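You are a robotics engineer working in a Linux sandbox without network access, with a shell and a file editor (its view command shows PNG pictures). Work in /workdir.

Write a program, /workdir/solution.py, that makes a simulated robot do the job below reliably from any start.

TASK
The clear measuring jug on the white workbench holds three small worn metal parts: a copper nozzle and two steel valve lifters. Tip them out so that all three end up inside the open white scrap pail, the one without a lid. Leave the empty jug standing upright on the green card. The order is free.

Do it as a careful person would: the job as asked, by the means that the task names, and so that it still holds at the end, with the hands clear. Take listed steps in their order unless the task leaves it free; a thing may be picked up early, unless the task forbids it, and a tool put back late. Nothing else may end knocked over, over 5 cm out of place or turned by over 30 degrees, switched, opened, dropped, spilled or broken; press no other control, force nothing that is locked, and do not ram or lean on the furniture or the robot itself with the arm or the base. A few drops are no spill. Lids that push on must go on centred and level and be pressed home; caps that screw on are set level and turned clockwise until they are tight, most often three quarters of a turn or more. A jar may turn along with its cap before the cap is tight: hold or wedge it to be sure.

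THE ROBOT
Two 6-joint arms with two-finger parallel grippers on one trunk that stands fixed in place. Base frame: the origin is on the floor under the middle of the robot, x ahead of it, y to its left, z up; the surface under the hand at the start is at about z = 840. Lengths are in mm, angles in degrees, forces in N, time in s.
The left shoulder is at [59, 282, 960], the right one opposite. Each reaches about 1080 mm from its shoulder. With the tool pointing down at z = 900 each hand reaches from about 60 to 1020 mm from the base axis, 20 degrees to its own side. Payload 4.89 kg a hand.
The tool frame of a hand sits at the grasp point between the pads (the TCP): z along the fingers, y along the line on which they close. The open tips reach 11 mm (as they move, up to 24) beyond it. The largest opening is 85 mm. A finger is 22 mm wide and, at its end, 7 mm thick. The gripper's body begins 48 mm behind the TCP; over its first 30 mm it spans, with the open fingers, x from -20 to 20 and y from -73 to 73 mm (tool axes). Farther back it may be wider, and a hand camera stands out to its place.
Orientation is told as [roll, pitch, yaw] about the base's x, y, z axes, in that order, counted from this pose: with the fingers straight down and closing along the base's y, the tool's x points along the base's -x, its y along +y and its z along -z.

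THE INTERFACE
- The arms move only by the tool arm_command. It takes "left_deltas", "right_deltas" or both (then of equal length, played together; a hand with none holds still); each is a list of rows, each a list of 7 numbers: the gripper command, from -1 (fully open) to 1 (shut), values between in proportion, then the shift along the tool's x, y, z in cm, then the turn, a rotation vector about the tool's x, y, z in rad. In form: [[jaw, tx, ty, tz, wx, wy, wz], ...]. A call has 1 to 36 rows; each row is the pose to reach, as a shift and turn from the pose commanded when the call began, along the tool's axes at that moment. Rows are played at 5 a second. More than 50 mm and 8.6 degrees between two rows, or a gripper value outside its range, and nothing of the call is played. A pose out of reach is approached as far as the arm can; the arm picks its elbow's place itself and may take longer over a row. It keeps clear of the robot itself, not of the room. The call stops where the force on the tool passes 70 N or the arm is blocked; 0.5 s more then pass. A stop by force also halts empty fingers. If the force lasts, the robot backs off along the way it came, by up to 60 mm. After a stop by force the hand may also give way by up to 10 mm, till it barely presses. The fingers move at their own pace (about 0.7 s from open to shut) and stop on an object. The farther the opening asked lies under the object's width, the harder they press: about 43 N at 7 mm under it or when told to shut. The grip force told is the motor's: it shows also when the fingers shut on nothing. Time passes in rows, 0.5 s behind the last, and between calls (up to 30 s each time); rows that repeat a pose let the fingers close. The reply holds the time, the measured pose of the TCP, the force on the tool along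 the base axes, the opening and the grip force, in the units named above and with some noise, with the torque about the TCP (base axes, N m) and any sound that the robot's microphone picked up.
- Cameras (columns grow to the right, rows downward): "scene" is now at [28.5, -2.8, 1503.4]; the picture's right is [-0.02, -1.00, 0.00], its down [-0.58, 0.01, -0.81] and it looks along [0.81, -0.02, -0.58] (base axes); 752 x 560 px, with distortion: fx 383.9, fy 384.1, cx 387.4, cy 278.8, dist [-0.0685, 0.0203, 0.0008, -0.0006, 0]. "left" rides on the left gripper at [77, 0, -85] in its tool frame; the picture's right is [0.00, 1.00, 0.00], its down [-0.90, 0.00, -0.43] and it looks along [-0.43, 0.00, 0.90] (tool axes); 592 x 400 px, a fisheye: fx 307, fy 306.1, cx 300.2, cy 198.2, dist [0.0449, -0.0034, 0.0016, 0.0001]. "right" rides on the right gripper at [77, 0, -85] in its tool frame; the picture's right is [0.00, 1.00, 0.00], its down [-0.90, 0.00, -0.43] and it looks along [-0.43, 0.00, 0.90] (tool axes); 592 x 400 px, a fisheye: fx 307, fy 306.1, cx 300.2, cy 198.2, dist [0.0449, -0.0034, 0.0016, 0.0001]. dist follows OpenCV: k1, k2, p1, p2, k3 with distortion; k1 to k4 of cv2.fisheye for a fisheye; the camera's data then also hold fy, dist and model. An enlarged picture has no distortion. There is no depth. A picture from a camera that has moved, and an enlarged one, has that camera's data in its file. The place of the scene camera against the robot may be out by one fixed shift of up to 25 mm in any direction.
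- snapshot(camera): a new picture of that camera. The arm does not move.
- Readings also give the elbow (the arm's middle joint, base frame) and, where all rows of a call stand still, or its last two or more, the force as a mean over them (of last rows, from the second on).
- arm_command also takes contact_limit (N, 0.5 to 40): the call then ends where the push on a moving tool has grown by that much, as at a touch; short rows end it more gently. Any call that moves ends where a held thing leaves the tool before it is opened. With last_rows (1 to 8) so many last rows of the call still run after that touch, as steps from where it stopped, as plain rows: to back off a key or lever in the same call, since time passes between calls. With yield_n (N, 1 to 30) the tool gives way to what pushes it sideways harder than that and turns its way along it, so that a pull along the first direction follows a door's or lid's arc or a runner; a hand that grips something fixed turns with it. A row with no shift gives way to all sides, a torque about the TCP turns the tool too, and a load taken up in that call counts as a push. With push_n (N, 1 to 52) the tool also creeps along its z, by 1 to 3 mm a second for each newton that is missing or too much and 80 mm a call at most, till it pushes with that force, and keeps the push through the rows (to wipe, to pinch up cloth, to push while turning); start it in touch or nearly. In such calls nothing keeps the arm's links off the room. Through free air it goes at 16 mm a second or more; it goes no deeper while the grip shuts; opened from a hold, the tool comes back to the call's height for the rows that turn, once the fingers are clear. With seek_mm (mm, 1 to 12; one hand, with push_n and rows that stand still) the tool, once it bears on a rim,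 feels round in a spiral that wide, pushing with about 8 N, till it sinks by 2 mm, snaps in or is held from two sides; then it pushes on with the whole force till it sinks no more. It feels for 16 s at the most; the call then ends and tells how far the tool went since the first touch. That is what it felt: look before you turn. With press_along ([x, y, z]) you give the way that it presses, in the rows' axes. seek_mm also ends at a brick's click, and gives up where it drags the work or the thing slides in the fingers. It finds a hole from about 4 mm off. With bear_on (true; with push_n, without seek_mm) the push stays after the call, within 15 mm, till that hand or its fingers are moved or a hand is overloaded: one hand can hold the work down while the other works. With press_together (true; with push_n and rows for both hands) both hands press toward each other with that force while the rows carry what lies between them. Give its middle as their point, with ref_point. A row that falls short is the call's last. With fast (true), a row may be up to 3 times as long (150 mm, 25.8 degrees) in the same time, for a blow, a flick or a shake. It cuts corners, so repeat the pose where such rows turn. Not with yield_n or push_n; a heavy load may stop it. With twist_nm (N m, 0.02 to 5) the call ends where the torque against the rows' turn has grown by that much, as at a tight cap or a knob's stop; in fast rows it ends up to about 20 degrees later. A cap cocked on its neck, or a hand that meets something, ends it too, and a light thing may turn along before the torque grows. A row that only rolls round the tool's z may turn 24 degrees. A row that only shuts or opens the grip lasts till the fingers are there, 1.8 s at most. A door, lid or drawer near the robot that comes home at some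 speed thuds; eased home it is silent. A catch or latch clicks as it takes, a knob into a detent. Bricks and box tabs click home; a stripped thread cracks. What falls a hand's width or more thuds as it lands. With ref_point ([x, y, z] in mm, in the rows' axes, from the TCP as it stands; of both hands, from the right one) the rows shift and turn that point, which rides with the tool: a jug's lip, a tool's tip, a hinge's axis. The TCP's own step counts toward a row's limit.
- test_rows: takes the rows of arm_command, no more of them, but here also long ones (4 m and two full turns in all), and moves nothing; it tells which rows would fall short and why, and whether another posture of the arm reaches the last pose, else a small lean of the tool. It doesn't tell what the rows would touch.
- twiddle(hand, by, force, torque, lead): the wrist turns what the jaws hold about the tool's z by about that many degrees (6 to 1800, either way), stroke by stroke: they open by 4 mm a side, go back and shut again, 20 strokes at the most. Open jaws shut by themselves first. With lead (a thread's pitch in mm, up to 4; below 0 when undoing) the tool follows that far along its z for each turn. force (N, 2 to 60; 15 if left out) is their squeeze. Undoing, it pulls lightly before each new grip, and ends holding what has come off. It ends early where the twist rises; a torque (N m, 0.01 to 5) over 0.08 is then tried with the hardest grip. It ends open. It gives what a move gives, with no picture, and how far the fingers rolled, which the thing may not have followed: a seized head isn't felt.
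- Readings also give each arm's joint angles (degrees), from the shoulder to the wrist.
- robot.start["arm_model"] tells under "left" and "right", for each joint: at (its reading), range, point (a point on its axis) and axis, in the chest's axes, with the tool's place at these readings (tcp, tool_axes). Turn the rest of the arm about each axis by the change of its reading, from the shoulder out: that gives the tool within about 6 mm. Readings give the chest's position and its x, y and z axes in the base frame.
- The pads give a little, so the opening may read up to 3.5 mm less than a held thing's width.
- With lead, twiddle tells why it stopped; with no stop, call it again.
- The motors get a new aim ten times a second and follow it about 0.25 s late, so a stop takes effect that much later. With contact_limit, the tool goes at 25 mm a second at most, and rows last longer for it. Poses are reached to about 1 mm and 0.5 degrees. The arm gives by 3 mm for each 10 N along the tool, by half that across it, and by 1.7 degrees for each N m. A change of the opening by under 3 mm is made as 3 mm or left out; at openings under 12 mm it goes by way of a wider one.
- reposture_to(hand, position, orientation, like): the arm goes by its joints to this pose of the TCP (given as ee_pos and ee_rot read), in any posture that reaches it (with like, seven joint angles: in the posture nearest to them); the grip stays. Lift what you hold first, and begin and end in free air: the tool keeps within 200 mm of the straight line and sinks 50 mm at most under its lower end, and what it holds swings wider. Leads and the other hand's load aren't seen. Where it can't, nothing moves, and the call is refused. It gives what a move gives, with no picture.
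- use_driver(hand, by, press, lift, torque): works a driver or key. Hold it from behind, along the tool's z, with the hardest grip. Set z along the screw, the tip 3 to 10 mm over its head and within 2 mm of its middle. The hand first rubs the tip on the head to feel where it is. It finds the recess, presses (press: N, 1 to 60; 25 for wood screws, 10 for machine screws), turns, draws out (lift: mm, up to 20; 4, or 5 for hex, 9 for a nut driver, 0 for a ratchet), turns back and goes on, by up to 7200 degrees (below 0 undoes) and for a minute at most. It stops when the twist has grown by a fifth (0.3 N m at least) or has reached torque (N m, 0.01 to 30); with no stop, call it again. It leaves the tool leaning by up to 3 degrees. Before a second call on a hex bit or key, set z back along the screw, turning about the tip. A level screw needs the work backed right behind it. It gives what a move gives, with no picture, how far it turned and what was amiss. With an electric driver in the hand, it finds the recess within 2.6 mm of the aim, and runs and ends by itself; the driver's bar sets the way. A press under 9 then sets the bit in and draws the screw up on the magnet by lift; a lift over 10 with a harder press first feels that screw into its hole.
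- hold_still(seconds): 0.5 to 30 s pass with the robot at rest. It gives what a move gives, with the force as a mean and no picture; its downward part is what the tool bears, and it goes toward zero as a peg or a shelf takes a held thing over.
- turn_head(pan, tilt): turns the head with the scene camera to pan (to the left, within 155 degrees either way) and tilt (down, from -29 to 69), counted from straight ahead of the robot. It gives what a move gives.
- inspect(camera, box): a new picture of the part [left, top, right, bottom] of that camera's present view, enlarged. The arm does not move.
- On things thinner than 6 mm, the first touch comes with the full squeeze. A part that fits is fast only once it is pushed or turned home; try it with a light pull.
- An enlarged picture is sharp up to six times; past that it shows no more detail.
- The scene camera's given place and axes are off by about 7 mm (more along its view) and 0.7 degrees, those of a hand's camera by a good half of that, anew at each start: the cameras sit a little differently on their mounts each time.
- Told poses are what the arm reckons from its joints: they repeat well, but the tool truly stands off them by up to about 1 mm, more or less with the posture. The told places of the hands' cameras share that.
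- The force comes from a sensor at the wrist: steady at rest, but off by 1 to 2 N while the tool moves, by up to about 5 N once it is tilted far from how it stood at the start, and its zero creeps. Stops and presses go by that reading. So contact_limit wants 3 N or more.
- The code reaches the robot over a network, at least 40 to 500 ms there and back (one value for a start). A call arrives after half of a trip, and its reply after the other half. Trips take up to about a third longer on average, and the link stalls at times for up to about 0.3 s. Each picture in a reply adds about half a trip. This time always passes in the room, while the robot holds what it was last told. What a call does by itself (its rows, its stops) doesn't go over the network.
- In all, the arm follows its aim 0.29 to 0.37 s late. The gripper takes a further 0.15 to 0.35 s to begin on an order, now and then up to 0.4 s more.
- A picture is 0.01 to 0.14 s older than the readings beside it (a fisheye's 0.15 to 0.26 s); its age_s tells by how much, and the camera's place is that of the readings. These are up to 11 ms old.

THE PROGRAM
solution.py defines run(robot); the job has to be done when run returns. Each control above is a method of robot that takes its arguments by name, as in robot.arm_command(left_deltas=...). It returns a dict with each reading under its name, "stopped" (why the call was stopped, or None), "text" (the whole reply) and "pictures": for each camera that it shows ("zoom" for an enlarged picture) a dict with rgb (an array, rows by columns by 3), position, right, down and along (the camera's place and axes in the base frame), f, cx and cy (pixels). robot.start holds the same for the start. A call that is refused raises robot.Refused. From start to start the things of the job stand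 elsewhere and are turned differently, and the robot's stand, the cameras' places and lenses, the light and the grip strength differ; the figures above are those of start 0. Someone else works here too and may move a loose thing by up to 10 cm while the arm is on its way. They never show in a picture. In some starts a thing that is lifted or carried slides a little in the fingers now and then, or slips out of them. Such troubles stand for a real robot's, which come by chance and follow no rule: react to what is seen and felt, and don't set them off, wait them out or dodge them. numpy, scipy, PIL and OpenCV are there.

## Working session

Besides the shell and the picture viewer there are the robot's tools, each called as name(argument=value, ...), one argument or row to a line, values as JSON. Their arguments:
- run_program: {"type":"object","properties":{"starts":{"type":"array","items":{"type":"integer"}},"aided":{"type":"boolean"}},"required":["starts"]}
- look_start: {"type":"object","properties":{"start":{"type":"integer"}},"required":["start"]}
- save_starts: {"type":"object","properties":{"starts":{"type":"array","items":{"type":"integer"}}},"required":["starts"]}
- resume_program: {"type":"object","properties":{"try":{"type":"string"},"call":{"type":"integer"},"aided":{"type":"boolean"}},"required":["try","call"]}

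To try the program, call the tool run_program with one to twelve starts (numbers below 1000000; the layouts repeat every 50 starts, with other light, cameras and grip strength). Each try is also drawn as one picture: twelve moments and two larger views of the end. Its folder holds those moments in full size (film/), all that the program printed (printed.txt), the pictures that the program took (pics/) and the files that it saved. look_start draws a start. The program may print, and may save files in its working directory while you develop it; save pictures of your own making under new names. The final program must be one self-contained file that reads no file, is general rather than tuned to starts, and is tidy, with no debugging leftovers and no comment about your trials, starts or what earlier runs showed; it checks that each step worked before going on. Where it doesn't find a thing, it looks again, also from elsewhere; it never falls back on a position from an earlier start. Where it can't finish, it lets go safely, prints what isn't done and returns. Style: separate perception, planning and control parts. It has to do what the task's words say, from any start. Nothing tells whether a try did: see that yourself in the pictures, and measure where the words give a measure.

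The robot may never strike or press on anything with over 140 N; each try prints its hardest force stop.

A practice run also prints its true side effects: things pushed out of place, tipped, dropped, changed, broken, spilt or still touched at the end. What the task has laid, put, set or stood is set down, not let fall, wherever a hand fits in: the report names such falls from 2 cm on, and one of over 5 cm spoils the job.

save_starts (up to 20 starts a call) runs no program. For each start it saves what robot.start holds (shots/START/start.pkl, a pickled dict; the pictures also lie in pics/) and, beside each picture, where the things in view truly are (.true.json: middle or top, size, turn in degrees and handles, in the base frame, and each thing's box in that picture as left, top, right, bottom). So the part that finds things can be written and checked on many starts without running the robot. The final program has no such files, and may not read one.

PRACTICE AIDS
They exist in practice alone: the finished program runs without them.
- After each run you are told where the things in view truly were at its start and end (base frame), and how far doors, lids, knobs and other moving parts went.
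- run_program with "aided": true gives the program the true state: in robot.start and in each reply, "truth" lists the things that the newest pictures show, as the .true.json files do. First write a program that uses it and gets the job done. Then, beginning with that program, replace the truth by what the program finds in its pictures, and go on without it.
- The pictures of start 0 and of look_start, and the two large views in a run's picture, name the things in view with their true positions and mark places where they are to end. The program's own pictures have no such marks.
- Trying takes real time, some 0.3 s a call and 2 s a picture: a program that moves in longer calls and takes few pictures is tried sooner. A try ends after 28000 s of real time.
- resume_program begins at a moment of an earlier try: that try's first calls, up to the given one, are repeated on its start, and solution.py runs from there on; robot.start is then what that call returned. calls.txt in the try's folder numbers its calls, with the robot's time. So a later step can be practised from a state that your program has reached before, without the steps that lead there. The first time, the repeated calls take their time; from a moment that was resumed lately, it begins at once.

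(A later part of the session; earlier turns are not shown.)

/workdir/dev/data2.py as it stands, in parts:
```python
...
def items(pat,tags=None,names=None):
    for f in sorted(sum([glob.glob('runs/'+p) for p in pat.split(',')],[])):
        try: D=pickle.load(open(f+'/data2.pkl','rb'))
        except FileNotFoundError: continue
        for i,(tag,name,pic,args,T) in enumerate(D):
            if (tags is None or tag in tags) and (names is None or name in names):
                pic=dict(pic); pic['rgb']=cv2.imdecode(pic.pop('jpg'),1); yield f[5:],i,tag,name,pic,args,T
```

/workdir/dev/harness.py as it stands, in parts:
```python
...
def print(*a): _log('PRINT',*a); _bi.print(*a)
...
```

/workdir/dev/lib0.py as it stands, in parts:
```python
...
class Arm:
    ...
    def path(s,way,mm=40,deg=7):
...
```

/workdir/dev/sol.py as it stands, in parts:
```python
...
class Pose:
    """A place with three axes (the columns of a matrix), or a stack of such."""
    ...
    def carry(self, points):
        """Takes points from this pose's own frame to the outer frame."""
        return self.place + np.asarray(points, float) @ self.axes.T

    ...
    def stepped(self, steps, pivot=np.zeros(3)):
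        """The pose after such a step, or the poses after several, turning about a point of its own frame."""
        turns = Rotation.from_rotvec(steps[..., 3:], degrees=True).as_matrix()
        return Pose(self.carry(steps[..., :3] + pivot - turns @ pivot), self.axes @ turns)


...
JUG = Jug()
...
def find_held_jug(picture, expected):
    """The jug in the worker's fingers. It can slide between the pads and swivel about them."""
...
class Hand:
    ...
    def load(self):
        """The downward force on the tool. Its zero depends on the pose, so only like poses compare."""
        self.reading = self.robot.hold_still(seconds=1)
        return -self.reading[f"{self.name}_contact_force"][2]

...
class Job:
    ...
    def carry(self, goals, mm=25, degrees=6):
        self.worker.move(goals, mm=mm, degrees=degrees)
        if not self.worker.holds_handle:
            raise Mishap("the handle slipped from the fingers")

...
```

```bash
cd /workdir; sed -n 420,840p dev/sol.py
```

```text
    return viewing_pose(middle + 280 * UP - 135 * level(model.bearing(middle)), middle, camera_up=True)


def plan_grasp(jug, side):
    """The way to the handle, with the jug's body to the right (side 1) or left (side -1) of the fingers.

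    The hand comes in at a slant, so that its knuckles clear the body, and squares up as it closes.
    """
    heading, handle = jug.heading - 90 * side, jug.carry(JUG.PINCH)
    slant = heading - 15 * side
    entry = Pose(handle - 9 * level(slant) + jug.axes[:, 0], tool_axes(slant, GRIP_DIP))
    before = entry.shifted(10 * UP - 70 * level(slant))
    return Grasp(above=before.shifted(110 * UP - 15 * level(slant)), before=before, entry=entry,
                 pinch=Pose(handle - 8 * level(heading), tool_axes(heading, GRIP_DIP)))


def choose_hand(models, jug):
    """The hand and the side of the fingers that reach the handle with the least detour, or None."""
    def detour(choice):
        name, side = choice
        shoulder = models[name].shoulder
        sideways = (jug.heading - 105 * side - models[name].bearing(jug.place) + 180) % 360 - 180
        return abs(sideways) + apart(shoulder, jug.carry(JUG.PINCH)) / 4

    choices = sorted(itertools.product(models, (1, -1)), key=detour)
    return next(((name, side) for name, side in choices if models[name].reaches(plan_grasp(jug, side))), None)


def tipped_jug(pail, side, heading, lean, tilt):
    """The jug rolled about a heading, its lip over the pail. Leaning it back about its own axis gains reach."""
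    axes = (turn(level(heading - 90), lean * min(1, tilt / 70)) @ turn(level(heading), side * tilt)
            @ turn(UP, heading + 90 * side))
    round_about = np.linspace(0, 2 * np.pi, 181)
    rim, foot = (JUG.body.wall(round_about, z) @ axes.T for z in (JUG.height, 0.0))
    lip = rim[rim[:, 2].argmin()] if tilt else axes @ [-JUG.rim, 0, JUG.height]
    place = pail.place - LIP_SHORT * level(heading - 90 * side) - lip
    lowest = min(lip[2] - JUG.spout * np.sin(np.radians(tilt)), foot[:, 2].min())
    return Pose([*place[:2], BENCH_Z + PAIL.height + LIP_HEIGHT - lowest], axes)


def plan_pour(model, pail, hold, side):
    """The mildest pour that the arm reaches, or None. hold is the jug's pose in the tool's frame."""
    for lean, short in ((8, 0), (14, 0), (20, 0), (20, 15), (20, 30)):
        for swing in (5, -10, 20):
            heading = model.bearing(pail.place) + swing * side

            def tool(tilt, back):
                jug = tipped_jug(pail, side, heading, lean, tilt)
                return jug.shifted(-(back + short) * level(heading)) @ hold.inverse()

            wait = Pose.standing(pail.place - 320 * level(heading), heading + 90 * side).shifted(CARRY_HEIGHT * UP)
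            pour = Pour(wait=wait @ hold.inverse(), lead_in=[tool(60, 130), tool(70, 30)],
                        tip=[tool(tilt, 0) for tilt in POUR_TILTS])
            if model.reaches([pour.wait, *pour.lead_in, *pour.tip[::8], pour.tip[-1]]):
                return pour
    return None


def spot_on_card(card, pail):
    """The place on the card's middle line that is nearest to its centre and leaves the jug room beside the pail."""
    spots = [card.carry([shift, 0, 0]) for shift in sorted(range(-50, 51, 5), key=abs)]
    return max(spots, key=lambda spot: min(apart(spot, pail.place), PAIL.rim + JUG.radius - 15))


def plan_stand(model, spot, pail, hold, side):
    """The tool's pose with the jug upright on a spot and the hand clear of the pail, or None."""
    for swing in (15, 30, 0, 45, -15, -30, 60):
        jug = Pose.standing(spot, model.bearing(spot) + (90 + swing) * side)
        jug = jug.shifted(-5 * jug.axes[:, 0])
        tool = jug @ hold.inverse()
        too_flat = max(0, LEAST_DIP - dip_of(tool.axes[:, 2]))
        tool = jug.stepped(np.array([0, 0, 0, too_flat * side, 0, 0])) @ hold.inverse()
        if apart(tool.place, pail.place) > PAIL.rim + 55 and model.reaches([tool.shifted(CARRY_HEIGHT * UP), tool]):
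            return tool
    return None


def is_on_card(jug, card):
    along, across, _ = np.abs(card.inverse().carry(jug.place))
    return along < CARD.length / 2 - 40 and across < CARD.width / 2 - 10


# ======================================================================================================
# Control: moving, looking and checking
# ======================================================================================================

FULL_OPENING, ENTRY_OPENING, LOOSE_OPENING = 85.0, 38.0, 22.0
HANDLE_GAPS = (6.0, 14.0)  # what the fingers read on the strap
TOOL_DOWN = np.diag([-1.0, 1.0, -1.0])  # the axes from which roll, pitch and yaw are counted
WORK_AREAS = [((750, 0), 400), ((700, 450), 350), ((700, -450), 350)]  # middle and reach of each search
WATCH_POSTS = [(400, 390, 1350), (600, 380, 1400)]  # for the left hand's camera; the right one's are mirrored
NEARBY = 140  # covers a thing that someone has moved


class Trouble(Exception):
    """The job can't go on."""


class Mishap(Trouble):
    """A step didn't work, but can be tried again."""


class Camera:
    def __init__(self, robot, name):
        self.robot, self.name = robot, name
        self.advance = 0.0  # how far the camera sits ahead of its told place

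    def picture(self, middle, radius):
        """A picture, enlarged to a ball round middle where that is in view."""
        picture = self.robot.snapshot(camera=self.name)["pictures"][self.name]
        box = box_round(picture, middle, radius)
        if box:
            picture = self.robot.inspect(camera=self.name, box=box)["pictures"]["zoom"]
        return {**picture, "position": picture["position"] + self.advance * np.asarray(picture["along"])}

    def calibrate(self, picture, standing):
        """Seen from above, a thing that seems to float or sink tells how far the camera is out along its view."""
        self.advance += 0.85 * (BENCH_Z - standing.place[2]) / picture["along"][2]


class Head:
    def __init__(self, robot):
        self.robot, self.camera = robot, Camera(robot, "scene")
        self.eye = np.asarray(robot.start["pictures"]["scene"]["position"], float)

    def look(self, middle, radius):
        sight = middle - self.eye
        self.robot.turn_head(pan=float(heading_of(sight)), tilt=float(min(dip_of(sight), 65)))
        return self.camera.picture(middle, radius)


class Hand:
    def __init__(self, robot, name):
        self.robot, self.name, self.camera = robot, name, Camera(robot, name)
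        self.model = ArmModel(robot.start, name)
        self.mirror = np.array([1, 1 if name == "left" else -1, 1])
        self.rests = {False: Pose(self.mirror * [400, 380, 1300], TOOL_DOWN),
                      True: Pose(self.mirror * [520, 300, 1250], tool_axes(0, 20))}
        self.reading, self.opening, self.camera_up = robot.start, FULL_OPENING, False

    @property
    def pose(self):
        turned = Rotation.from_euler("xyz", self.reading[f"{self.name}_ee_rot"], degrees=True).as_matrix()
        return Pose(self.reading[f"{self.name}_ee_pos"], turned @ TOOL_DOWN)

    @property
    def holds_handle(self):
        return self.opening == 0 and HANDLE_GAPS[0] < self.reading[f"{self.name}_finger_gap"] < HANDLE_GAPS[1]

    def travel(self, goals, opening=None, mm=40, degrees=7, **options):
        """Passes through the goals in straight lines, at most mm and degrees a row. Returns why it stopped, if so."""
        if opening is not None:
            self.opening = opening
        path = []
        for start, goal in zip([self.pose, *goals], goals):
            step = start.step_to(goal)
            count = int(np.ceil(max(np.linalg.norm(step[:3]) / mm, np.linalg.norm(step[3:]) / degrees, 1)))
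            path += [start.stepped(step * (row + 1) / count) for row in range(count)]
        for first in range(0, len(path), 36):
            steps = [self.pose.step_to(pose) for pose in path[first:first + 36]]
            rows = [np.r_[1 - 2 * self.opening / FULL_OPENING, step[:3] / 10, np.radians(step[3:])].tolist()
                    for step in steps]
            self.reading = self.robot.arm_command(**{f"{self.name}_deltas": rows}, **options)
            if self.reading["stopped"]:
                return self.reading["stopped"]
        return None

    def move(self, goals, **options):
        """Travels, and makes sure that the hand got there."""
        stopped = self.travel(goals, **options)
        miss = self.pose.step_to(goals[-1])
        if stopped or np.linalg.norm(miss[:3]) > 10 or np.linalg.norm(miss[3:]) > 5:
            raise Mishap(f"the {self.name} hand didn't reach its goal ({stopped or 'it fell short'})")

    def set_opening(self, opening):
        self.travel([self.pose], opening=opening)

    def load(self):
        """The downward force on the tool. Its zero depends on the pose, so only like poses compare."""
        self.reading = self.robot.hold_still(seconds=1)
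        return -self.reading[f"{self.name}_contact_force"][2]

    def retire(self):
        """Goes up and out of the head camera's way, with open fingers."""
        self.move([self.pose.shifted(max(0, 1180 - self.pose.place[2]) * UP), self.rests[self.camera_up]],
                  opening=FULL_OPENING)

    def turn_camera_up(self):
        """Changes, high over the bench, to the posture in which the hand works sideways."""
        if not self.camera_up:
            ready = self.rests[True]
            orientation = Rotation.from_matrix(ready.axes @ TOOL_DOWN).as_euler("xyz", degrees=True)
            self.reading = self.robot.reposture_to(hand=self.name, position=ready.place.tolist(),
                                                   orientation=orientation.tolist(),
                                                   like=self.model.solve(ready).tolist())
            if self.reading["stopped"]:
                raise Trouble(f"the {self.name} arm couldn't change its posture ({self.reading['stopped']})")
            self.camera_up = True


class Post:
    """A place from which a free hand's camera watches the bench."""

    def __init__(self, hand, eye):
        self.hand, self.eye = hand, hand.mirror * np.array(eye, float)

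    def look(self, middle, radius):
        self.hand.travel([viewing_pose(self.eye, middle, self.hand.camera_up)])
        return self.hand.camera.picture(middle, radius)


class Job:
    ATTEMPTS = 6
    LEAST_JUG_WEIGHT, LEAST_PARTS_WEIGHT = 0.8, 1.2

    def __init__(self, robot):
        self.head = Head(robot)
        self.hands = {name: Hand(robot, name) for name in ("left", "right")}
        self.lookouts = [self.head] + [Post(hand, WATCH_POSTS[0]) for hand in self.hands.values()]
        self.worker = self.side = None
        self.jug = self.pail = self.card = None  # where each was last seen standing
        self.hold = None  # the jug's pose in the worker's tool frame while it is held
        self.poured = self.on_card = False

    # ---- looking ----

    def search(self, shape, finder, last_seen=None):
        """Looks for a thing round its last place, then over the whole work area, from each lookout in turn."""
        def glance(lookout, place, reach):
            middle = Pose.standing(place).carry([0, 0, shape.height / 2])
            return finder(lookout.look(middle, reach + shape.radius), middle, reach)

        areas = ([(last_seen.place, NEARBY)] if last_seen else []) + WORK_AREAS
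        for (place, reach), lookout in itertools.product(areas, self.lookouts):
            seen = glance(lookout, place, reach)
            if seen and apart(seen.pose.place, place) > 30:
                seen = glance(lookout, seen.pose.place, 60)
            if seen:
                return Pose.standing(seen.pose.place, seen.pose.heading)
        raise Trouble(f"the {shape.name} wasn't found standing on the bench")

    def locate_pail(self):
        self.pail = self.search(PAIL, find_pail, self.pail)

    def locate_card(self):
        self.card = self.search(CARD, find_card, self.card)

    def locate_jug(self):
        self.jug = self.search(JUG, lambda *view: find_jug(*view, self.pail), self.jug)

    def sight_jug(self, reach):
        """Looks at the standing jug through the worker's camera. Returns how far its handle was off, and the picture."""
        middle = self.jug.carry([15, 0, JUG.height / 2])
        picture = self.worker.camera.picture(middle, reach + JUG.radius)
        seen = find_jug(picture, self.jug.place, reach, self.pail)
        if not seen:
            return np.inf, picture
        if picture["along"][2] < -0.8:
            self.worker.camera.calibrate(picture, seen.pose)
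        off = apart(seen.pose.carry(JUG.PINCH), self.jug.carry(JUG.PINCH))
        self.jug = Pose.standing(seen.pose.place, seen.pose.heading)
        return off, picture

    def overlook_jug(self):
        """Brings the worker's camera over the jug and pins the jug down from there. Returns the picture."""
        for _ in range(4):
            self.worker.travel([plan_overlook(self.worker.model, self.jug)], opening=FULL_OPENING)
            off, picture = self.sight_jug(reach=70)
            if off < 50:
                return picture
            if off == np.inf:
                self.worker.retire()
                self.locate_pail()
                self.locate_jug()
        raise Mishap("the jug wasn't seen clearly from above")

    def measure_hold(self):
        """Sees from the side how the jug sits in the fingers now."""
        tool = self.worker.pose
        expected = tool @ self.hold
        for post in self.lookouts[:len(WATCH_POSTS)]:
            seen = find_held_jug(post.look(expected.carry([0, 0, JUG.height / 2]), 150), expected)
            if seen:
                self.hold = tool.inverse() @ seen.pose
                return

    # ---- the steps ----

    def prepare(self):
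        for hand in self.hands.values():
            hand.retire()
        self.locate_pail()
        self.locate_card()
        self.locate_jug()
        choice = choose_hand({name: hand.model for name, hand in self.hands.items()}, self.jug)
        if not choice:
            raise Trouble("neither hand reaches the jug's handle")
        self.worker, self.side = self.hands[choice[0]], choice[1]
        watcher = next(hand for hand in self.hands.values() if hand is not self.worker)
        self.lookouts = [Post(watcher, eye) for eye in WATCH_POSTS] + [self.head]
        self.worker.turn_camera_up()

    def take_jug(self):
        worker = self.worker
        self.overlook_jug()
        grasp = plan_grasp(self.jug, self.side)
        if not worker.model.reaches(grasp):
            raise Trouble("the jug's handle is out of reach")
        worker.move([grasp.above, grasp.before], opening=ENTRY_OPENING)
        if self.sight_jug(reach=35)[0] > 18:
            raise Mishap("the jug wasn't where it had been seen")
        grasp = plan_grasp(self.jug, self.side)
        worker.move([grasp.before, grasp.entry], mm=15)
        worker.move([grasp.pinch], opening=LOOSE_OPENING, degrees=3)
        unloaded = worker.load()
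        worker.set_opening(0)
        if not worker.holds_handle:
            raise Mishap("the fingers missed the handle")
        self.hold = grasp.pinch.inverse() @ self.jug.stepped(np.array([0, 0, 0, 0, -2.5, 0]), JUG.PINCH)
        self.on_card = False
        self.carry([grasp.pinch.shifted(20 * UP)], mm=7)
        if worker.load() - unloaded < self.LEAST_JUG_WEIGHT:
            raise Mishap("the jug didn't come up with the hand")
        self.carry([grasp.pinch.shifted(CARRY_HEIGHT * UP)])

    def carry(self, goals, mm=25, degrees=6):
        self.worker.move(goals, mm=mm, degrees=degrees)
        if not self.worker.holds_handle:
            raise Mishap("the handle slipped from the fingers")

    def planned_pour(self):
        pour = plan_pour(self.worker.model, self.pail, self.hold, self.side)
        if not pour:
            raise Trouble("the pail is out of reach")
        return pour

    def pour(self):
        wait = self.planned_pour().wait
        self.carry([wait])
        full = self.worker.load()
        self.measure_hold()
        for _ in range(4):
            pour, aimed_at = self.planned_pour(), self.pail
            self.carry(pour.lead_in)
            self.locate_pail()
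            if apart(self.pail.place, aimed_at.place) < 40:
                break
            self.carry(pour.lead_in[:1])
        else:
            raise Trouble("the pail doesn't stay in one place")
        pour = self.planned_pour()
        self.carry(pour.tip)
        self.carry([*pour.tip[::-8], *pour.lead_in[::-1], wait])
        self.poured = full - self.worker.load() > self.LEAST_PARTS_WEIGHT
        self.locate_pail()

    def planned_stand(self, spot):
        stand = plan_stand(self.worker.model, spot, self.pail, self.hold, self.side)
        if not stand:
            raise Trouble("the place for the jug is out of reach")
        return stand

    def stand_on_card(self):
        self.locate_card()
        for _ in range(4):
            spot = spot_on_card(self.card, self.pail)
            stand = self.planned_stand(spot)
            self.carry([stand.shifted(CARRY_HEIGHT * UP), stand.shifted(2 * HOVER_HEIGHT * UP)])
            self.measure_hold()
            self.carry([self.planned_stand(spot).shifted(HOVER_HEIGHT * UP)])
            self.locate_card()
            if apart(spot_on_card(self.card, self.pail), spot) < 25:
                return self.set_down(self.planned_stand(spot_on_card(self.card, self.pail)))
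            self.carry([stand.shifted(CARRY_HEIGHT * UP)])
        raise Trouble("the card doesn't stay in one place")

    def set_down(self, stand):
        """Lowers the jug until the bench takes it, and lets go."""
        self.carry([stand.shifted(HOVER_HEIGHT * UP)])
        for _ in range(3):
            touched = self.worker.travel([stand.shifted(-25 * UP)], mm=3, contact_limit=4)
            if touched and self.worker.pose.place[2] < stand.place[2] + 18:
                jug = self.worker.pose @ self.hold
                self.jug = Pose.standing(jug.place, jug.heading)
                return self.let_go()
        raise Mishap("the jug didn't meet the bench where it should")

    def let_go(self):
        """Loosens the fingers, draws them off the handle and rises."""
        self.hold = None
        self.worker.set_opening(max(LOOSE_OPENING + 2, self.worker.opening))
        tool = self.worker.pose
        clear = tool.shifted(-75 * level(heading_of(tool.axes[:, 2])))
        self.worker.travel([clear, clear.shifted(130 * UP)], mm=25)

    def check_result(self):
        picture = self.overlook_jug()
        card = find_card(picture, self.jug.place, NEARBY)
        if card:
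            self.card = card.pose
        else:
            self.locate_card()
        self.on_card = is_on_card(self.jug, self.card)

    def work(self):
        self.prepare()
        self.take_jug()
        self.pour()
        self.stand_on_card()
        self.check_result()
        self.worker.retire()


def run(robot):
    job = Job(robot)
    try:
        job.work()
    except (Trouble, robot.Refused) as trouble:
        print(f"Stopped: {trouble}.")
    print(job.poured, job.on_card)
```

```bash
cd /workdir; cat dev/harness.py; echo ------; cat dev/x1.py; echo ------; cat dev/x2.py; echo -----; cat dev/data2.py; echo ----; cat dev/show2.py; ls runs | tail -30
```

```text
# ---------------- dev harness ----------------
import pickle as _pk, time as _tm, traceback as _tb, builtins as _bi
_LOG=open('log.txt','w'); _DATA=[]; _T={}; _ST={'tag':'','last':None}
np.set_printoptions(precision=1,suppress=True,linewidth=220)
def _log(*a): _LOG.write(' '.join(str(x) for x in a)+'\n'); _LOG.flush()
def print(*a): _log('PRINT',*a); _bi.print(*a)
_NAMES={'jug':'measuring jug','pail':'white scrap pail','card':'green parts card'}
class _Proxy:
    def __init__(s,r): s._r=r; s.start=r.start; s.Refused=r.Refused; s._note(r.start)
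    def _note(s,rep):
        for t in rep.get('truth',[]):
            o=_T.get(t['name'])
            if o and t['name'] in(_NAMES['pail'],_NAMES['card']) and np.hypot(*(np.array(o['centre'])-t['centre'])[:2])>2: _log('  ## MOVED',t['name'],o['centre'],t['centre'],o['yaw'],t['yaw'])
            _T[t['name']]=t
    def __getattr__(s,name):
        f=getattr(s._r,name)
        def call(**kw):
            rep=f(**kw); s._note(rep)
            if 'time' in rep:
                _ST['last']=rep; ev=[l for l in rep['text'].split('\n') if 'hear' in l or 'reach' in l]
                if rep['stopped'] or ev: _log('  ..',name,'t',rep['time'],(rep['stopped'] or '')[:110],[e[:150] for e in ev])
            return rep
        return call
def _slim(pic): return {**{k:v for k,v in pic.items() if k!='rgb'},'jpg':cv2.imencode('.png',pic['rgb'])[1]}
def _wrapfind(name,kind):
    f=globals()[name]
    def g(pic,*a):
        t=_tm.time(); r=f(pic,*a); tr=_T.get(_NAMES[kind]); e=''
        _DATA.append((_ST['tag'],name,_slim(pic),[(x.place,x.axes) if isinstance(x,Pose) else x for x in a],dict(_T)))
        if r and tr:
            p=r.pose
            if name=='find_held_jug':
                e='slide %s errH %s errC %s tilt %.1f/%s'%(a[0].step_to(p.stepped(np.zeros(6)))[[3,4,5]].round(1).tolist()+(a[0].inverse().carry(p.carry(JUG.PINCH))-JUG.PINCH).round(1).tolist(),p.carry([95.5,0,80])-tr['handles'][0],p.carry([14.5,0,72.5])-tr['centre'],np.degrees(np.arccos(min(1,p.axes[2,2]))),tr['tilt'])
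            elif kind=='jug': e='errH(own) %s yaw %.1f z %.1f'%(((p.carry([95.5,0,80])-tr['handles'][0])@p.axes)[:2],(p.heading-tr['yaw']+180)%360-180,p.place[2]-840)
            else: e='err %s z %.1f'%((p.place-tr['centre'])[:2],p.place[2]-840)
        _log('  ',name,'%.2f'%r.score if r else 'NONE',r.pose.place[:2] if r else '',e,'(%.1fs)'%(_tm.time()-t))
        return r
    globals()[name]=g
for _n,_k in(('find_pail','pail'),('find_card','card'),('find_jug','jug'),('find_held_jug','jug')): _wrapfind(_n,_k)
def _wrapstep(cls,name,show=False):
    f=getattr(cls,name)
    def g(s,*a,**k):
        if not show: _ST['tag']=name; _log(name,'t',(_ST['last'] or {}).get('time'))
        try: r=f(s,*a,**k)
        except Trouble as e: _log('  !!',name,repr(e)); raise
        if show: _log('   ',name,np.round(r,2),'gap',s.reading[s.name+'_finger_gap'],s.reading[s.name+'_grip_force'],s.reading[s.name+'_ee_pos'])
        return r
    setattr(cls,name,g)
for _n in('prepare','take_jug','pour','stand_on_card','set_down','check_result','recover','look_into_pail'):
    if hasattr(Job,_n): _wrapstep(Job,_n)
_wrapstep(Hand,'load',True)
_run=run
def _extra(robot): pass
def _setup(robot): pass
def run(robot):
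    P=_Proxy(robot)
    try: _setup(P); _run(P); _extra(P)
    except Exception: _log(_tb.format_exc()); raise
    finally:
        _log('END',[(t['name'][:9],t['centre'],t['yaw'],t['tilt']) for t in _T.values() if t['name'] in _NAMES.values()])
        _pk.dump(_DATA,open('data2.pkl','wb'))
------
_JOBS=[]; _oi=Job.__init__
def _init(s,r): _oi(s,r); _JOBS.append(s)
Job.__init__=_init
def _extra(robot):
    j=_JOBS[0]; w=j.worker; _ST['tag']='peer'
    mid=j.pail.carry([0,0,60]); a=level(w.model.bearing(mid)); ax=tool_axes(heading_of(a),22)
    eye=j.pail.carry([0,0,490])-150*a
    g=Pose(eye-ax@CAMERA_MOUNT,ax); _log('peer',w.model.solve(g)); w.travel([g]); _log(w.pose.step_to(g))
    find_pail(w.camera.picture(j.pail.carry([0,0,120]),150),j.pail.place,40); w.retire()
------

np.set_printoptions(precision=0,suppress=True,linewidth=200)
LIP_SHORT=45.
def run(robot):
    L=open('log.txt','w')
    w=Hand(robot,'left'); w.opening=0; w.camera_up=True
    r=robot.snapshot(camera='scene'); T={t['name']:t for t in r['truth']}
    pail=Pose.standing(T['white scrap pail']['centre']); jug=Pose.standing([0,0],135)
    hold=plan_grasp(jug,1).pinch.inverse()@jug.stepped(np.array([0,0,0,0,-2.5,0]),JUG.PINCH)
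    h=w.model.bearing(pail.place)+5; B=np.array([level(h-90),level(h),UP])
    tool=lambda t,s=0: tipped_jug(pail,1,h,8,t).stepped(np.array([0,0,s,0,0,0.]))@hold.inverse()
    w.travel([tool(t) for t in (80,84,88,91,93)])
    def look():
        r=robot.snapshot(camera='left'); P=[B@(np.array(t['centre'])-pail.place) for t in r['truth'] if t['name'][:3] in('tor','val')]
        q=[B@(np.array(t['centre'])-pail.place) for t in r['truth'] if 'scrap' in t['name']]
        return r,np.array(P),q
    prev=None; A=8
    for t in np.arange(94,112,1.):
        w.travel([tool(t,A*(-1)**k) for k in range(6)]+[tool(t)])
        for k in range(14):
            r,P,q=look(); print(t,w.reading['time'],k,P.ravel(),q,[l for l in w.reading['text'].split('\n') if 'heard' in l],file=L,flush=True)
            moving=prev is not None and (P.shape!=prev.shape or abs(P-prev).max()>(7 if k==0 else 1.5)); prev=P
            if not moving: break
        if len(P)==0 or P[:,2].max()<100: break
    r=robot.snapshot(camera='scene'); print([t['centre'] for t in r['truth'] if 'scrap' in t['name']],pail.place,file=L,flush=True)
-----
import pickle,glob,numpy as np,cv2
def items(pat,tags=None,names=None):
    for f in sorted(sum([glob.glob('runs/'+p) for p in pat.split(',')],[])):
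        try: D=pickle.load(open(f+'/data2.pkl','rb'))
        except FileNotFoundError: continue
        for i,(tag,name,pic,args,T) in enumerate(D):
            if (tags is None or tag in tags) and (names is None or name in names):
                pic=dict(pic); pic['rgb']=cv2.imdecode(pic.pop('jpg'),1); yield f[5:],i,tag,name,pic,args,T
----
import sys; sys.path[:0]=['dev','.']
from data2 import *; from mont import mont
# out cols size pattern [tags] [names]
out,cols,size,pat=sys.argv[1],int(sys.argv[2]),int(sys.argv[3]),sys.argv[4]
tags=sys.argv[5].split(',') if len(sys.argv)>5 and sys.argv[5]!='-' else None; names=sys.argv[6].split(',') if len(sys.argv)>6 else None
ims=[]
for run,i,tag,name,pic,a,T in items(pat,tags,names):
    im=pic['rgb'][:,:,::-1]; k=size/max(im.shape[:2]); im=cv2.resize(im,None,fx=k,fy=k,interpolation=cv2.INTER_AREA)
    cv2.putText(im,f"{run.split('start')[1]} {i} {tag[:6]} {name[5:]}",(5,16),0,.5,(0,255,255),1); ims.append(im)
mont(ims,out,cols,1.)
009_start10
009_start11
009_start12
009_start5
009_start8
009_start9
010_start13
010_start14
010_start15
010_start16
010_start17
010_start18
010_start19
010_start20
010_start21
010_start4
011_start18
012_start5
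013_start22
013_start23
013_start24
013_start25
013_start26
013_start27
013_start28
013_start29
013_start30
013_start31
014_start27
015_start27
```

```bash
cd /workdir; cat runs/013_start27/log.txt; cat runs/013_start27/printed.txt; ls runs/013_start27; echo; cat runs/014_start27/log.txt | cut -c1-150 | tail -40; grep -h -E "find_held|MOVED" runs/013_*/log.txt | cut -c1-200
```

```text
prepare t None
   find_pail 0.75 [951.  36.] err [-24.   7.] z 0.0 (0.3s)
   find_pail 0.75 [955.  36.] err [-20.   7.] z -3.0 (0.1s)
   find_card 0.72 [577.4  28.4] err [-18.6   7.4] z 0.0 (1.0s)
   find_card 0.86 [577.9  26.9] err [-18.1   5.9] z 0.0 (0.2s)
   find_jug 0.43 [763. 176.] errH(own) [  5.4 -16.5] yaw -1.5 z -21.0 (0.5s)
   find_jug 0.56 [747.7 169.3] errH(own) [11.1 -0.8] yaw -1.5 z -9.8 (0.4s)
take_jug t 19.1
   find_jug 0.62 [760.7 161. ] errH(own) [-4.  -2.8] yaw -0.5 z -9.8 (0.3s)
   find_jug 0.63 [761.2 164.3] errH(own) [-1.8 -7.2] yaw -1.5 z -1.5 (0.1s)
    load -1.1 gap 21.6 0.1 [689.9, 227.4, 923.2]
    load 3.2 gap 9.6 32.9 [690.4, 227.4, 942.8]
pour t 37.0
    load 2.5 gap 9.6 33.1 [648.0, 187.5, 1167.3]
   find_held_jug NONE   (0.3s)
   find_held_jug 0.37 [635.1  95.3] slide [1.2, -1.5, 1.5, -0.0, 5.0, 3.5] errH [1.  0.5 3.8] errC [0.4 0.7 2.4] tilt 1.7/0 (0.2s)
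   find_pail 0.66 [976.  31.] err [1. 2.] z 1.5 (0.1s)
  ## MOVED white scrap pail [975.0, 29.0, 937.0] [975.0, -11.0, 937.0] -117.0 -124.0
  .. arm_command t 62.6  ['heard: thud, thud, thud']
    load 0.3 gap 9.6 32.6 [649.3, 187.7, 1166.1]
   find_pail 0.65 [977.  -8.] err [2. 3.] z 1.5 (0.1s)
   find_pail 0.63 [976.  -9.] err [1. 2.] z 1.5 (0.1s)
stand_on_card t 74.8
   find_card 0.85 [595.4  24.5] err [-0.6  3.5] z 0.0 (0.2s)
   find_held_jug 0.42 [596.1  16.9] slide [-1.0, 1.5, 0.3, -0.0, -0.0, -0.5] errH [0.4 0.2 4. ] errC [0.3 0.1 3.4] tilt 1.8/2 (0.2s)
   find_card 0.75 [593.9  19.9] err [-2.1 -1.1] z 0.0 (0.2s)
set_down t 84.0
  .. arm_command t 89.2 stopped in row 17 (left hand): the force on the tool changed by as much as was asked; the commanded pose now l []
check_result t 93.3
   find_jug 0.63 [591.1  14.1] errH(own) [-1.  -2.3] yaw -1.0 z 0.0 (0.3s)
   find_card 0.49 [596.2  27.1] err [0.2 6.1] z 0.0 (0.2s)
PRINT True True
peer None
  .. arm_command t 101.8  ['left hand out of reach, approached as far as the arm can: row 12 (row 12: joint 3 at its end (1 is at the shoulder); short by 34.0 mm and 1.0 degrees)']
[ 9.1 12.7 30.3 -1.2 -0.5  0.7]
   find_pail 0.68 [975. -13.] err [ 0. -2.] z 7.5 (0.1s)
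END [('white scr', [975.0, -11.0, 937.0], -124.0, 0), ('measuring', [594.0, 30.0, 913.0], 79.0, 0), ('green par', [596.0, 21.0, 840.0], 175.0, 0)]
True True
calls.txt
data2.pkl
film
film.png
log.txt
pics
printed.txt
solution.py

94.0 56.2 0 [-178.  -22.  254. -178.   -8.  266. -179.    9.  255.] [array([ 0.,  0., 97.])] taken
95.0 57.2 0 [-178.  -23.  257. -178.   -8.  269. -179.    8.  257.] [array([ 0.,  0., 97.])] taken
96.0 58.2 0 [-177.  -23.  259. -176.   -7.  270. -177.    9.  259.] [array([ 0.,  0., 97.])] taken
97.0 59.2 0 [-177.  -24.  261. -176.   -8.  273. -177.    9.  261.] [array([ 0.,  0., 97.])] taken
98.0 60.2 0 [-175.  -23.  262. -175.   -9.  274. -176.    8.  262.] [array([ 0.,  0., 97.])] taken
99.0 61.2 0 [-174.  -23.  264. -173.   -8.  276. -175.    9.  265.] [array([ 0.,  0., 97.])] taken
100.0 62.2 0 [-174.  -23.  267. -173.   -9.  278. -175.    8.  267.] [array([ 0.,  0., 97.])] taken
101.0 63.3 0 [-173.  -24.  268. -171.   -8.  279. -174.    8.  268.] [array([ 0.,  0., 97.])] taken
102.0 64.3 0 [-172.  -25.  269. -171.   -9.  281. -174.    7.  270.] [array([ 0.,  0., 97.])] taken
103.0 65.3 0 [-171.  -25.  271. -170.   -9.  282. -173.    7.  271.] [array([ 0.,  0., 97.])] taken
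104.0 66.3 0 [-170.  -24.  274. -169.  -10.  285. -172.    7.  274.] [array([ 0.,  0., 97.])] taken
105.0 67.3 0 [-48. -26. 238. -36. -11. 218. -30.   5. 201.] [array([ 0.,  0., 97.])] taken
105.0 67.3 1 [-11. -18. 195.   3. -12. 153.   7.   3. 129.] [array([ 0.,  0., 97.])] taken
105.0 67.3 2 [ 30. -10.  87.  48. -22.  30.  46.  11.  45.] [array([ 0.,  0., 97.])] taken
105.0 67.3 3 [ 19.  20.  99.  55. -27.  33.] [array([16.,  5., 98.])] taken
105.0 67.3 4 [  0.  55.  71.  53. -21.  16.] [array([30.,  6., 98.])] taken
105.0 67.3 5 [  1.  57.  27.  54. -18.  15.] [array([30.,  9., 98.])] taken
105.0 67.3 6 [  5.  31.  23.  54. -15.  14.] [array([30.,  9., 97.])] taken
105.0 67.3 7 [ -1.   5.  22.  54. -13.  13.] [array([30.,  9., 97.])] taken
105.0 67.3 8 [ -3. -15.  15.  54. -13.  13.] [array([30.,  9., 97.])] taken
105.0 67.3 9 [ -1. -18.  12.  54. -13.  13.] [array([30.,  9., 97.])] taken
105.0 67.3 10 [  1. -19.  12.  54. -13.  13.] [array([30.,  9., 97.])] taken
105.0 67.3 11 [  1. -19.  12.  54. -13.  13.] [array([30.,  9., 97.])] taken
[[979.0, -2.0, 937.0]] [975.  29. 840.]
   find_held_jug NONE   (0.3s)
   find_held_jug NONE   (0.2s)
  ## MOVED white scrap pail [975.0, 28.0, 937.0] [984.0, 10.0, 937.0] -117.0 -113.0
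   find_held_jug 0.44 [538.5   6. ] slide [5.6, -0.4, 2.1, -0.1, 6.1, -16.3] errH [ 0.3  3.9 -3.9] errC [-0.7  3.7 -4.5] tilt 5.6/6 (0.2s)
   find_held_jug NONE   (0.3s)
   find_held_jug 0.37 [612.2 116.2] slide [0.8, -0.6, 0.9, 0.0, 5.5, -1.5] errH [-5.7  1.5 -1.1] errC [-7.4  1.5 -1.8] tilt 0.9/1 (0.2s)
  ## MOVED white scrap pail [940.0, 64.0, 937.0] [936.0, 63.0, 937.0] -117.0 -118.0
   find_held_jug 0.42 [539.7 -47.6] slide [0.4, 0.6, 0.3, 0.0, -2.0, 1.0] errH [-3.3  2.6 -1. ] errC [-4.9  2.  -1.3] tilt 0.8/2 (0.2s)
   find_held_jug NONE   (0.2s)
   find_held_jug 0.37 [648.4 149.3] slide [-0.2, -0.6, 0.0, 0.0, 8.5, 6.5] errH [-6.6  0.6  6.4] errC [-6.  -0.1  5. ] tilt 0.8/0 (0.2s)
  ## MOVED white scrap pail [975.0, 99.0, 937.0] [969.0, 68.0, 937.0] -117.0 -129.0
   find_held_jug 0.41 [587.1  25.1] slide [3.5, -4.2, 4.0, -0.1, 2.3, -9.7] errH [-5.8  2.3 12. ] errC [-4.4  2.7  5.6] tilt 5.5/6 (0.3s)
   find_held_jug NONE   (0.2s)
   find_held_jug NONE   (0.2s)
  ## MOVED white scrap pail [975.0, 99.0, 937.0] [972.0, 99.0, 937.0] -117.0 -118.0
   find_held_jug NONE   (0.2s)
   find_held_jug NONE   (0.2s)
   find_held_jug NONE   (0.2s)
   find_held_jug NONE   (0.2s)
  ## MOVED white scrap pail [975.0, 99.0, 937.0] [982.0, 83.0, 937.0] -117.0 -116.0
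   find_held_jug 0.48 [610.4 -53.5] slide [5.0, -0.7, 3.3, -0.1, 7.9, -13.7] errH [-2.2  0.7 -3.6] errC [-1.8  0.6 -5.2] tilt 5.0/5 (0.2s)
   find_held_jug NONE   (0.3s)
   find_held_jug 0.37 [635.1  95.3] slide [1.2, -1.5, 1.5, -0.0, 5.0, 3.5] errH [1.  0.5 3.8] errC [0.4 0.7 2.4] tilt 1.7/0 (0.2s)
  ## MOVED white scrap pail [975.0, 29.0, 937.0] [975.0, -11.0, 937.0] -117.0 -124.0
   find_held_jug 0.42 [596.1  16.9] slide [-1.0, 1.5, 0.3, -0.0, -0.0, -0.5] errH [0.4 0.2 4. ] errC [0.3 0.1 3.4] tilt 1.8/2 (0.2s)
   find_held_jug NONE   (0.2s)
   find_held_jug 0.38 [642.5  89. ] slide [0.2, -0.6, 1.2, 0.0, 5.4, -5.1] errH [-1.4  1.6 -3.8] errC [-2.2  0.7 -4. ] tilt 0.5/0 (0.2s)
  ## MOVED white scrap pail [975.0, 29.0, 937.0] [958.0, 7.0, 937.0] -117.0 -123.0
   find_held_jug 0.51 [603.7 -61.9] slide [-0.8, 0.0, -0.0, 0.1, -1.5, 1.5] errH [-1.   0.6 -2.9] errC [-0.5  0.7 -4. ] tilt 1.1/1 (0.2s)
   find_held_jug NONE   (0.2s)
   find_held_jug 0.38 [603.3 102.9] slide [0.0, -0.6, 1.2, 0.0, 4.5, -3.5] errH [ 0.9  0.3 -3.4] errC [ 0.9 -0.5 -3.9] tilt 0.9/1 (0.2s)
  ## MOVED white scrap pail [940.0, 64.0, 937.0] [935.0, 47.0, 937.0] -117.0 -115.0
   find_held_jug 0.39 [615.9  40.9] slide [-1.4, -1.0, -6.0, -0.3, -10.9, 2.2] errH [12.2 -1.4 -1.4] errC [ 3.1  0.1 -4.5] tilt 2.0/1 (0.3s)
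   find_held_jug NONE   (0.3s)
   find_held_jug 0.43 [587.7 113.5] slide [3.2, -1.8, 1.8, -0.0, 10.4, 1.0] errH [-5.7  2.6  4.8] errC [-6.4  2.9  2.6] tilt 3.8/2 (0.2s)
  ## MOVED white scrap pail [940.0, 64.0, 937.0] [940.0, 33.0, 937.0] -117.0 -119.0
   find_held_jug 0.54 [602.9 -90.1] slide [1.6, -0.3, 1.5, -0.0, 0.4, -6.0] errH [-4.7  4.9  6.8] errC [-4.8  4.   3.1] tilt 1.6/3 (0.2s)
   find_held_jug 0.37 [643.  136.9] slide [-0.2, 1.0, 2.4, 0.0, 4.8, 1.0] errH [-1.   1.1  1.4] errC [-1.4  0.2  2.7] tilt 0.7/1 (0.3s)
  ## MOVED white scrap pail [975.0, 99.0, 937.0] [955.0, 63.0, 937.0] -117.0 -124.0
   find_held_jug 0.38 [520.6  51.6] slide [7.2, -0.6, -0.6, 0.0, 2.0, -3.3] errH [-0.5  1.1  3.1] errC [-2.6  0.2  3.9] tilt 7.2/7 (0.2s)
```

```bash
cd /workdir; cat shots/0/pics/*scene*.true.json 2>/dev/null | python3 -c "
import sys,json
d=json.load(sys.stdin)
for t in (d if isinstance(d,list) else d.get('things',d)): print(t)
" | cut -c1-260; ls shots | head -50
```

```text
{'name': 'torch nozzle', 'centre': [750.0, 205.0, 870.0], 'size': [18.0, 17.0, 52.0], 'yaw': -45.0, 'tilt': 0, 'foot_top_z': [844.0, 896.0], 'box': [295, 309, 304, 329]}
{'name': 'white scrap pail', 'centre': [975.0, 99.0, 937.0], 'size': [200.0, 190.0, 195.0], 'yaw': -117.0, 'tilt': 0, 'foot_top_z': [840.0, 1035.0], 'box': [306, 204, 380, 292]}
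{'name': 'valve lifter', 'centre': [737.0, 253.0, 869.0], 'size': [21.0, 20.0, 50.0], 'yaw': -45.0, 'tilt': 0, 'foot_top_z': [844.0, 894.0], 'box': [274, 313, 285, 333]}
{'name': 'valve lifter', 'centre': [779.0, 239.0, 869.0], 'size': [21.0, 20.0, 50.0], 'yaw': -45.0, 'tilt': 0, 'foot_top_z': [844.0, 894.0], 'box': [283, 301, 294, 321]}
{'name': 'measuring jug', 'centre': [746.0, 244.0, 912.0], 'size': [173.0, 120.0, 145.0], 'yaw': 135.0, 'tilt': 0, 'foot_top_z': [840.0, 985.0], 'handles': [[689.0, 301.0, 920.0]], 'box': [245, 267, 310, 339]}
{'name': 'green parts card', 'centre': [595.0, 23.0, 840.0], 'size': [200.0, 60.0, 1.0], 'yaw': -123.0, 'tilt': 0, 'foot_top_z': [840.0, 841.0], 'box': [328, 348, 416, 403]}
0
1
10
11
12
13
14
15
16
17
18
19
2
20
21
22
23
24
25
26
27
28
29
3
30
31
32
33
34
4
5
6
7
8
9
```

```bash
cd /workdir; cat > dev/h1.py <<'E'
import sys; sys.path[:0]=['dev','.']
from data2 import *; import sol; from sol import *
np.set_printoptions(precision=1,suppress=True,linewidth=200)
JUG.least_score=0
pat=sys.argv[1]
for run,i,tag,name,pic,a,T in items(pat,None,['find_held_jug']):
    ex=Pose(*a[0]); tr=T['measuring jug']; r=find_held_jug(pic,ex); p=r.pose
    fs=[find_held_jug(pic,ex.stepped(np.array(s,float))).score for s in ([70,0,0,0,0,0],[-60,0,30,0,0,0])]
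    print(run[4:],i,tag[:4],'%.2f'%r.score,'false %.2f %.2f'%tuple(fs),'errC',p.carry([14.5,0,72.5])-tr['centre'],'errH',p.carry([95.5,0,80])-tr['handles'][0],'prior errH',ex.carry([95.5,0,80])-tr['handles'][0],'tilt %.1f/%s'%(np.degrees(np.arccos(min(1,p.axes[2,2]))),tr['tilt']))
E
python3 dev/h1.py '012_*,013_*'; python3 dev/show2.py v/held.png 6 300 '013_*' - find_held_jug
```

```text
start5 5 pour 0.32 false 0.23 0.25 errC [ 6.4 -0.9  3.3] errH [ 5.9 -0.4  4.2] prior errH [-0.   0.4  1.1] tilt 0.6/0
start5 6 pour 0.31 false 0.21 0.21 errC [ 4.7 -0.7  2.1] errH [ 5.  -0.3  3.1] prior errH [-0.   0.4  1.1] tilt 0.8/0
start5 10 stan 0.36 false 0.23 0.23 errC [4.4 0.4 5.8] errH [5.7 0.2 8.8] prior errH [0.4 1.1 9.4] tilt 3.4/3
start22 8 pour 0.34 false 0.22 0.20 errC [ 1.3  3.5 -1.9] errH [ 1.   4.4 -1.5] prior errH [ 5.6  3.6 10.2] tilt 4.7/5
start22 9 pour 0.36 false 0.19 0.29 errC [ 0.4  3.7 -3.1] errH [ 0.   4.6 -3.2] prior errH [5.6 3.6 9.2] tilt 3.9/5
start22 13 stan 0.44 false 0.30 0.21 errC [-0.7  3.7 -4.5] errH [ 0.3  3.9 -3.9] prior errH [ 6.6  2.6 12.3] tilt 5.6/6
start23 8 pour 0.34 false 0.37 0.24 errC [-5.   1.1 -1.9] errH [-7.1  1.7 -1.1] prior errH [-0.2  0.5  0.5] tilt 0.5/1
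start23 9 pour 0.37 false 0.26 0.24 errC [-7.4  1.5 -1.8] errH [-5.7  1.5 -1.1] prior errH [-0.2  0.5  0.5] tilt 0.9/1
start23 13 stan 0.42 false 0.27 0.21 errC [-4.9  2.  -1.3] errH [-3.3  2.6 -1. ] prior errH [-5.2  3.3 -2. ] tilt 0.8/2
start24 8 pour 0.31 false 0.36 0.22 errC [-6.9 -0.1  5.8] errH [-6.5  0.6  5.9] prior errH [ 1.9 -0.2 -0.1] tilt 0.6/0
start24 9 pour 0.37 false 0.27 0.23 errC [-6.  -0.1  5. ] errH [-6.6  0.6  6.4] prior errH [ 1.9 -0.2 -0.1] tilt 0.8/0
start24 14 stan 0.41 false 0.23 0.24 errC [-4.4  2.7  5.6] errH [-5.8  2.3 12. ] prior errH [-3.2  1.8 21.6] tilt 5.5/6
start25 8 pour 0.36 false 0.24 0.37 errC [ 2.7  0.1 -4.1] errH [ 0.5  1.  -4.6] prior errH [2.  0.8 0.4] tilt 0.2/1
start25 9 pour 0.31 false 0.19 0.22 errC [-0.2  0.4 -3.5] errH [ 2.2  0.9 -4. ] prior errH [3.  0.8 0.4] tilt 0.0/1
start25 14 stan 0.36 false 0.22 0.15 errC [ 0.3  0.5 -5.8] errH [ 1.9  0.2 -5. ] prior errH [ 7.6 -0.4  3.4] tilt 3.8/2
start25 15 stan 0.31 false 0.24 0.20 errC [ 1.8 -0.6 -4.9] errH [ 2.   0.2 -4.5] prior errH [ 7.6 -0.4  3.4] tilt 2.2/2
start26 8 pour 0.30 false 0.26 0.22 errC [-2.1 -0.6 -4.6] errH [-4.7  0.3 -4.6] prior errH [ 3.9 -0.7  0.1] tilt 0.4/1
start26 9 pour 0.33 false 0.19 0.21 errC [-2.3  0.8 -5.5] errH [-3.6  0.3 -2.9] prior errH [ 3.9 -0.7  0.1] tilt 2.3/1
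start26 13 stan 0.48 false 0.19 0.17 errC [-1.8  0.6 -5.2] errH [-2.2  0.7 -3.6] prior errH [ 5.8 -1.2 10.1] tilt 5.0/5
start27 8 pour 0.31 false 0.27 0.21 errC [ 0.8 -0.7  2.4] errH [0.  0.7 1.8] prior errH [ 6.  -0.5  0.3] tilt 0.8/0
start27 9 pour 0.37 false 0.21 0.21 errC [0.4 0.7 2.4] errH [1.  0.5 3.8] prior errH [ 6.  -0.5  0.3] tilt 1.7/0
start27 14 stan 0.42 false 0.29 0.24 errC [0.3 0.1 3.4] errH [0.4 0.2 4. ] prior errH [0.4 0.3 4.6] tilt 1.8/2
start28 8 pour 0.30 false 0.36 0.20 errC [-2.3 -0.6 -5.3] errH [-1.9  0.6 -6.3] prior errH [ 3.9 -0.4  1.3] tilt 1.1/0
start28 9 pour 0.38 false 0.22 0.23 errC [-2.2  0.7 -4. ] errH [-1.4  1.6 -3.8] prior errH [3.9 0.6 1.3] tilt 0.5/0
start28 13 stan 0.51 false 0.26 0.22 errC [-0.5  0.7 -4. ] errH [-1.   0.6 -2.9] prior errH [-2.5  0.9 -4.4] tilt 1.1/1
start29 8 pour 0.35 false 0.38 0.24 errC [ 1.  -0.6 -3.9] errH [ 1.3  0.3 -3.9] prior errH [ 5.3 -0.6  0.2] tilt 0.8/1
start29 9 pour 0.38 false 0.23 0.25 errC [ 0.9 -0.5 -3.9] errH [ 0.9  0.3 -3.4] prior errH [ 5.3 -0.6  0.2] tilt 0.9/1
start29 13 stan 0.39 false 0.24 0.20 errC [ 3.1  0.1 -4.5] errH [12.2 -1.4 -1.4] prior errH [ 1.4  0.3 -3.7] tilt 2.0/1
start30 8 pour 0.33 false 0.37 0.30 errC [-6.2  1.8  4. ] errH [-11.6   3.3   5.4] prior errH [4.8 0.6 3.7] tilt 2.5/2
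start30 9 pour 0.43 false 0.21 0.26 errC [-6.4  2.9  2.6] errH [-5.7  2.6  4.8] prior errH [4.8 0.6 3.7] tilt 3.8/2
start30 14 stan 0.54 false 0.20 0.20 errC [-4.8  4.   3.1] errH [-4.7  4.9  6.8] prior errH [-4.2  4.8 12.8] tilt 1.6/3
start31 8 pour 0.37 false 0.39 0.25 errC [-1.4  0.2  2.7] errH [-1.   1.1  1.4] prior errH [3.8 0.5 0.4] tilt 0.7/1
start31 13 stan 0.38 false 0.29 0.20 errC [-2.6  0.2  3.9] errH [-0.5  1.1  3.1] prior errH [1.8 0.5 6.3] tilt 7.2/7
```

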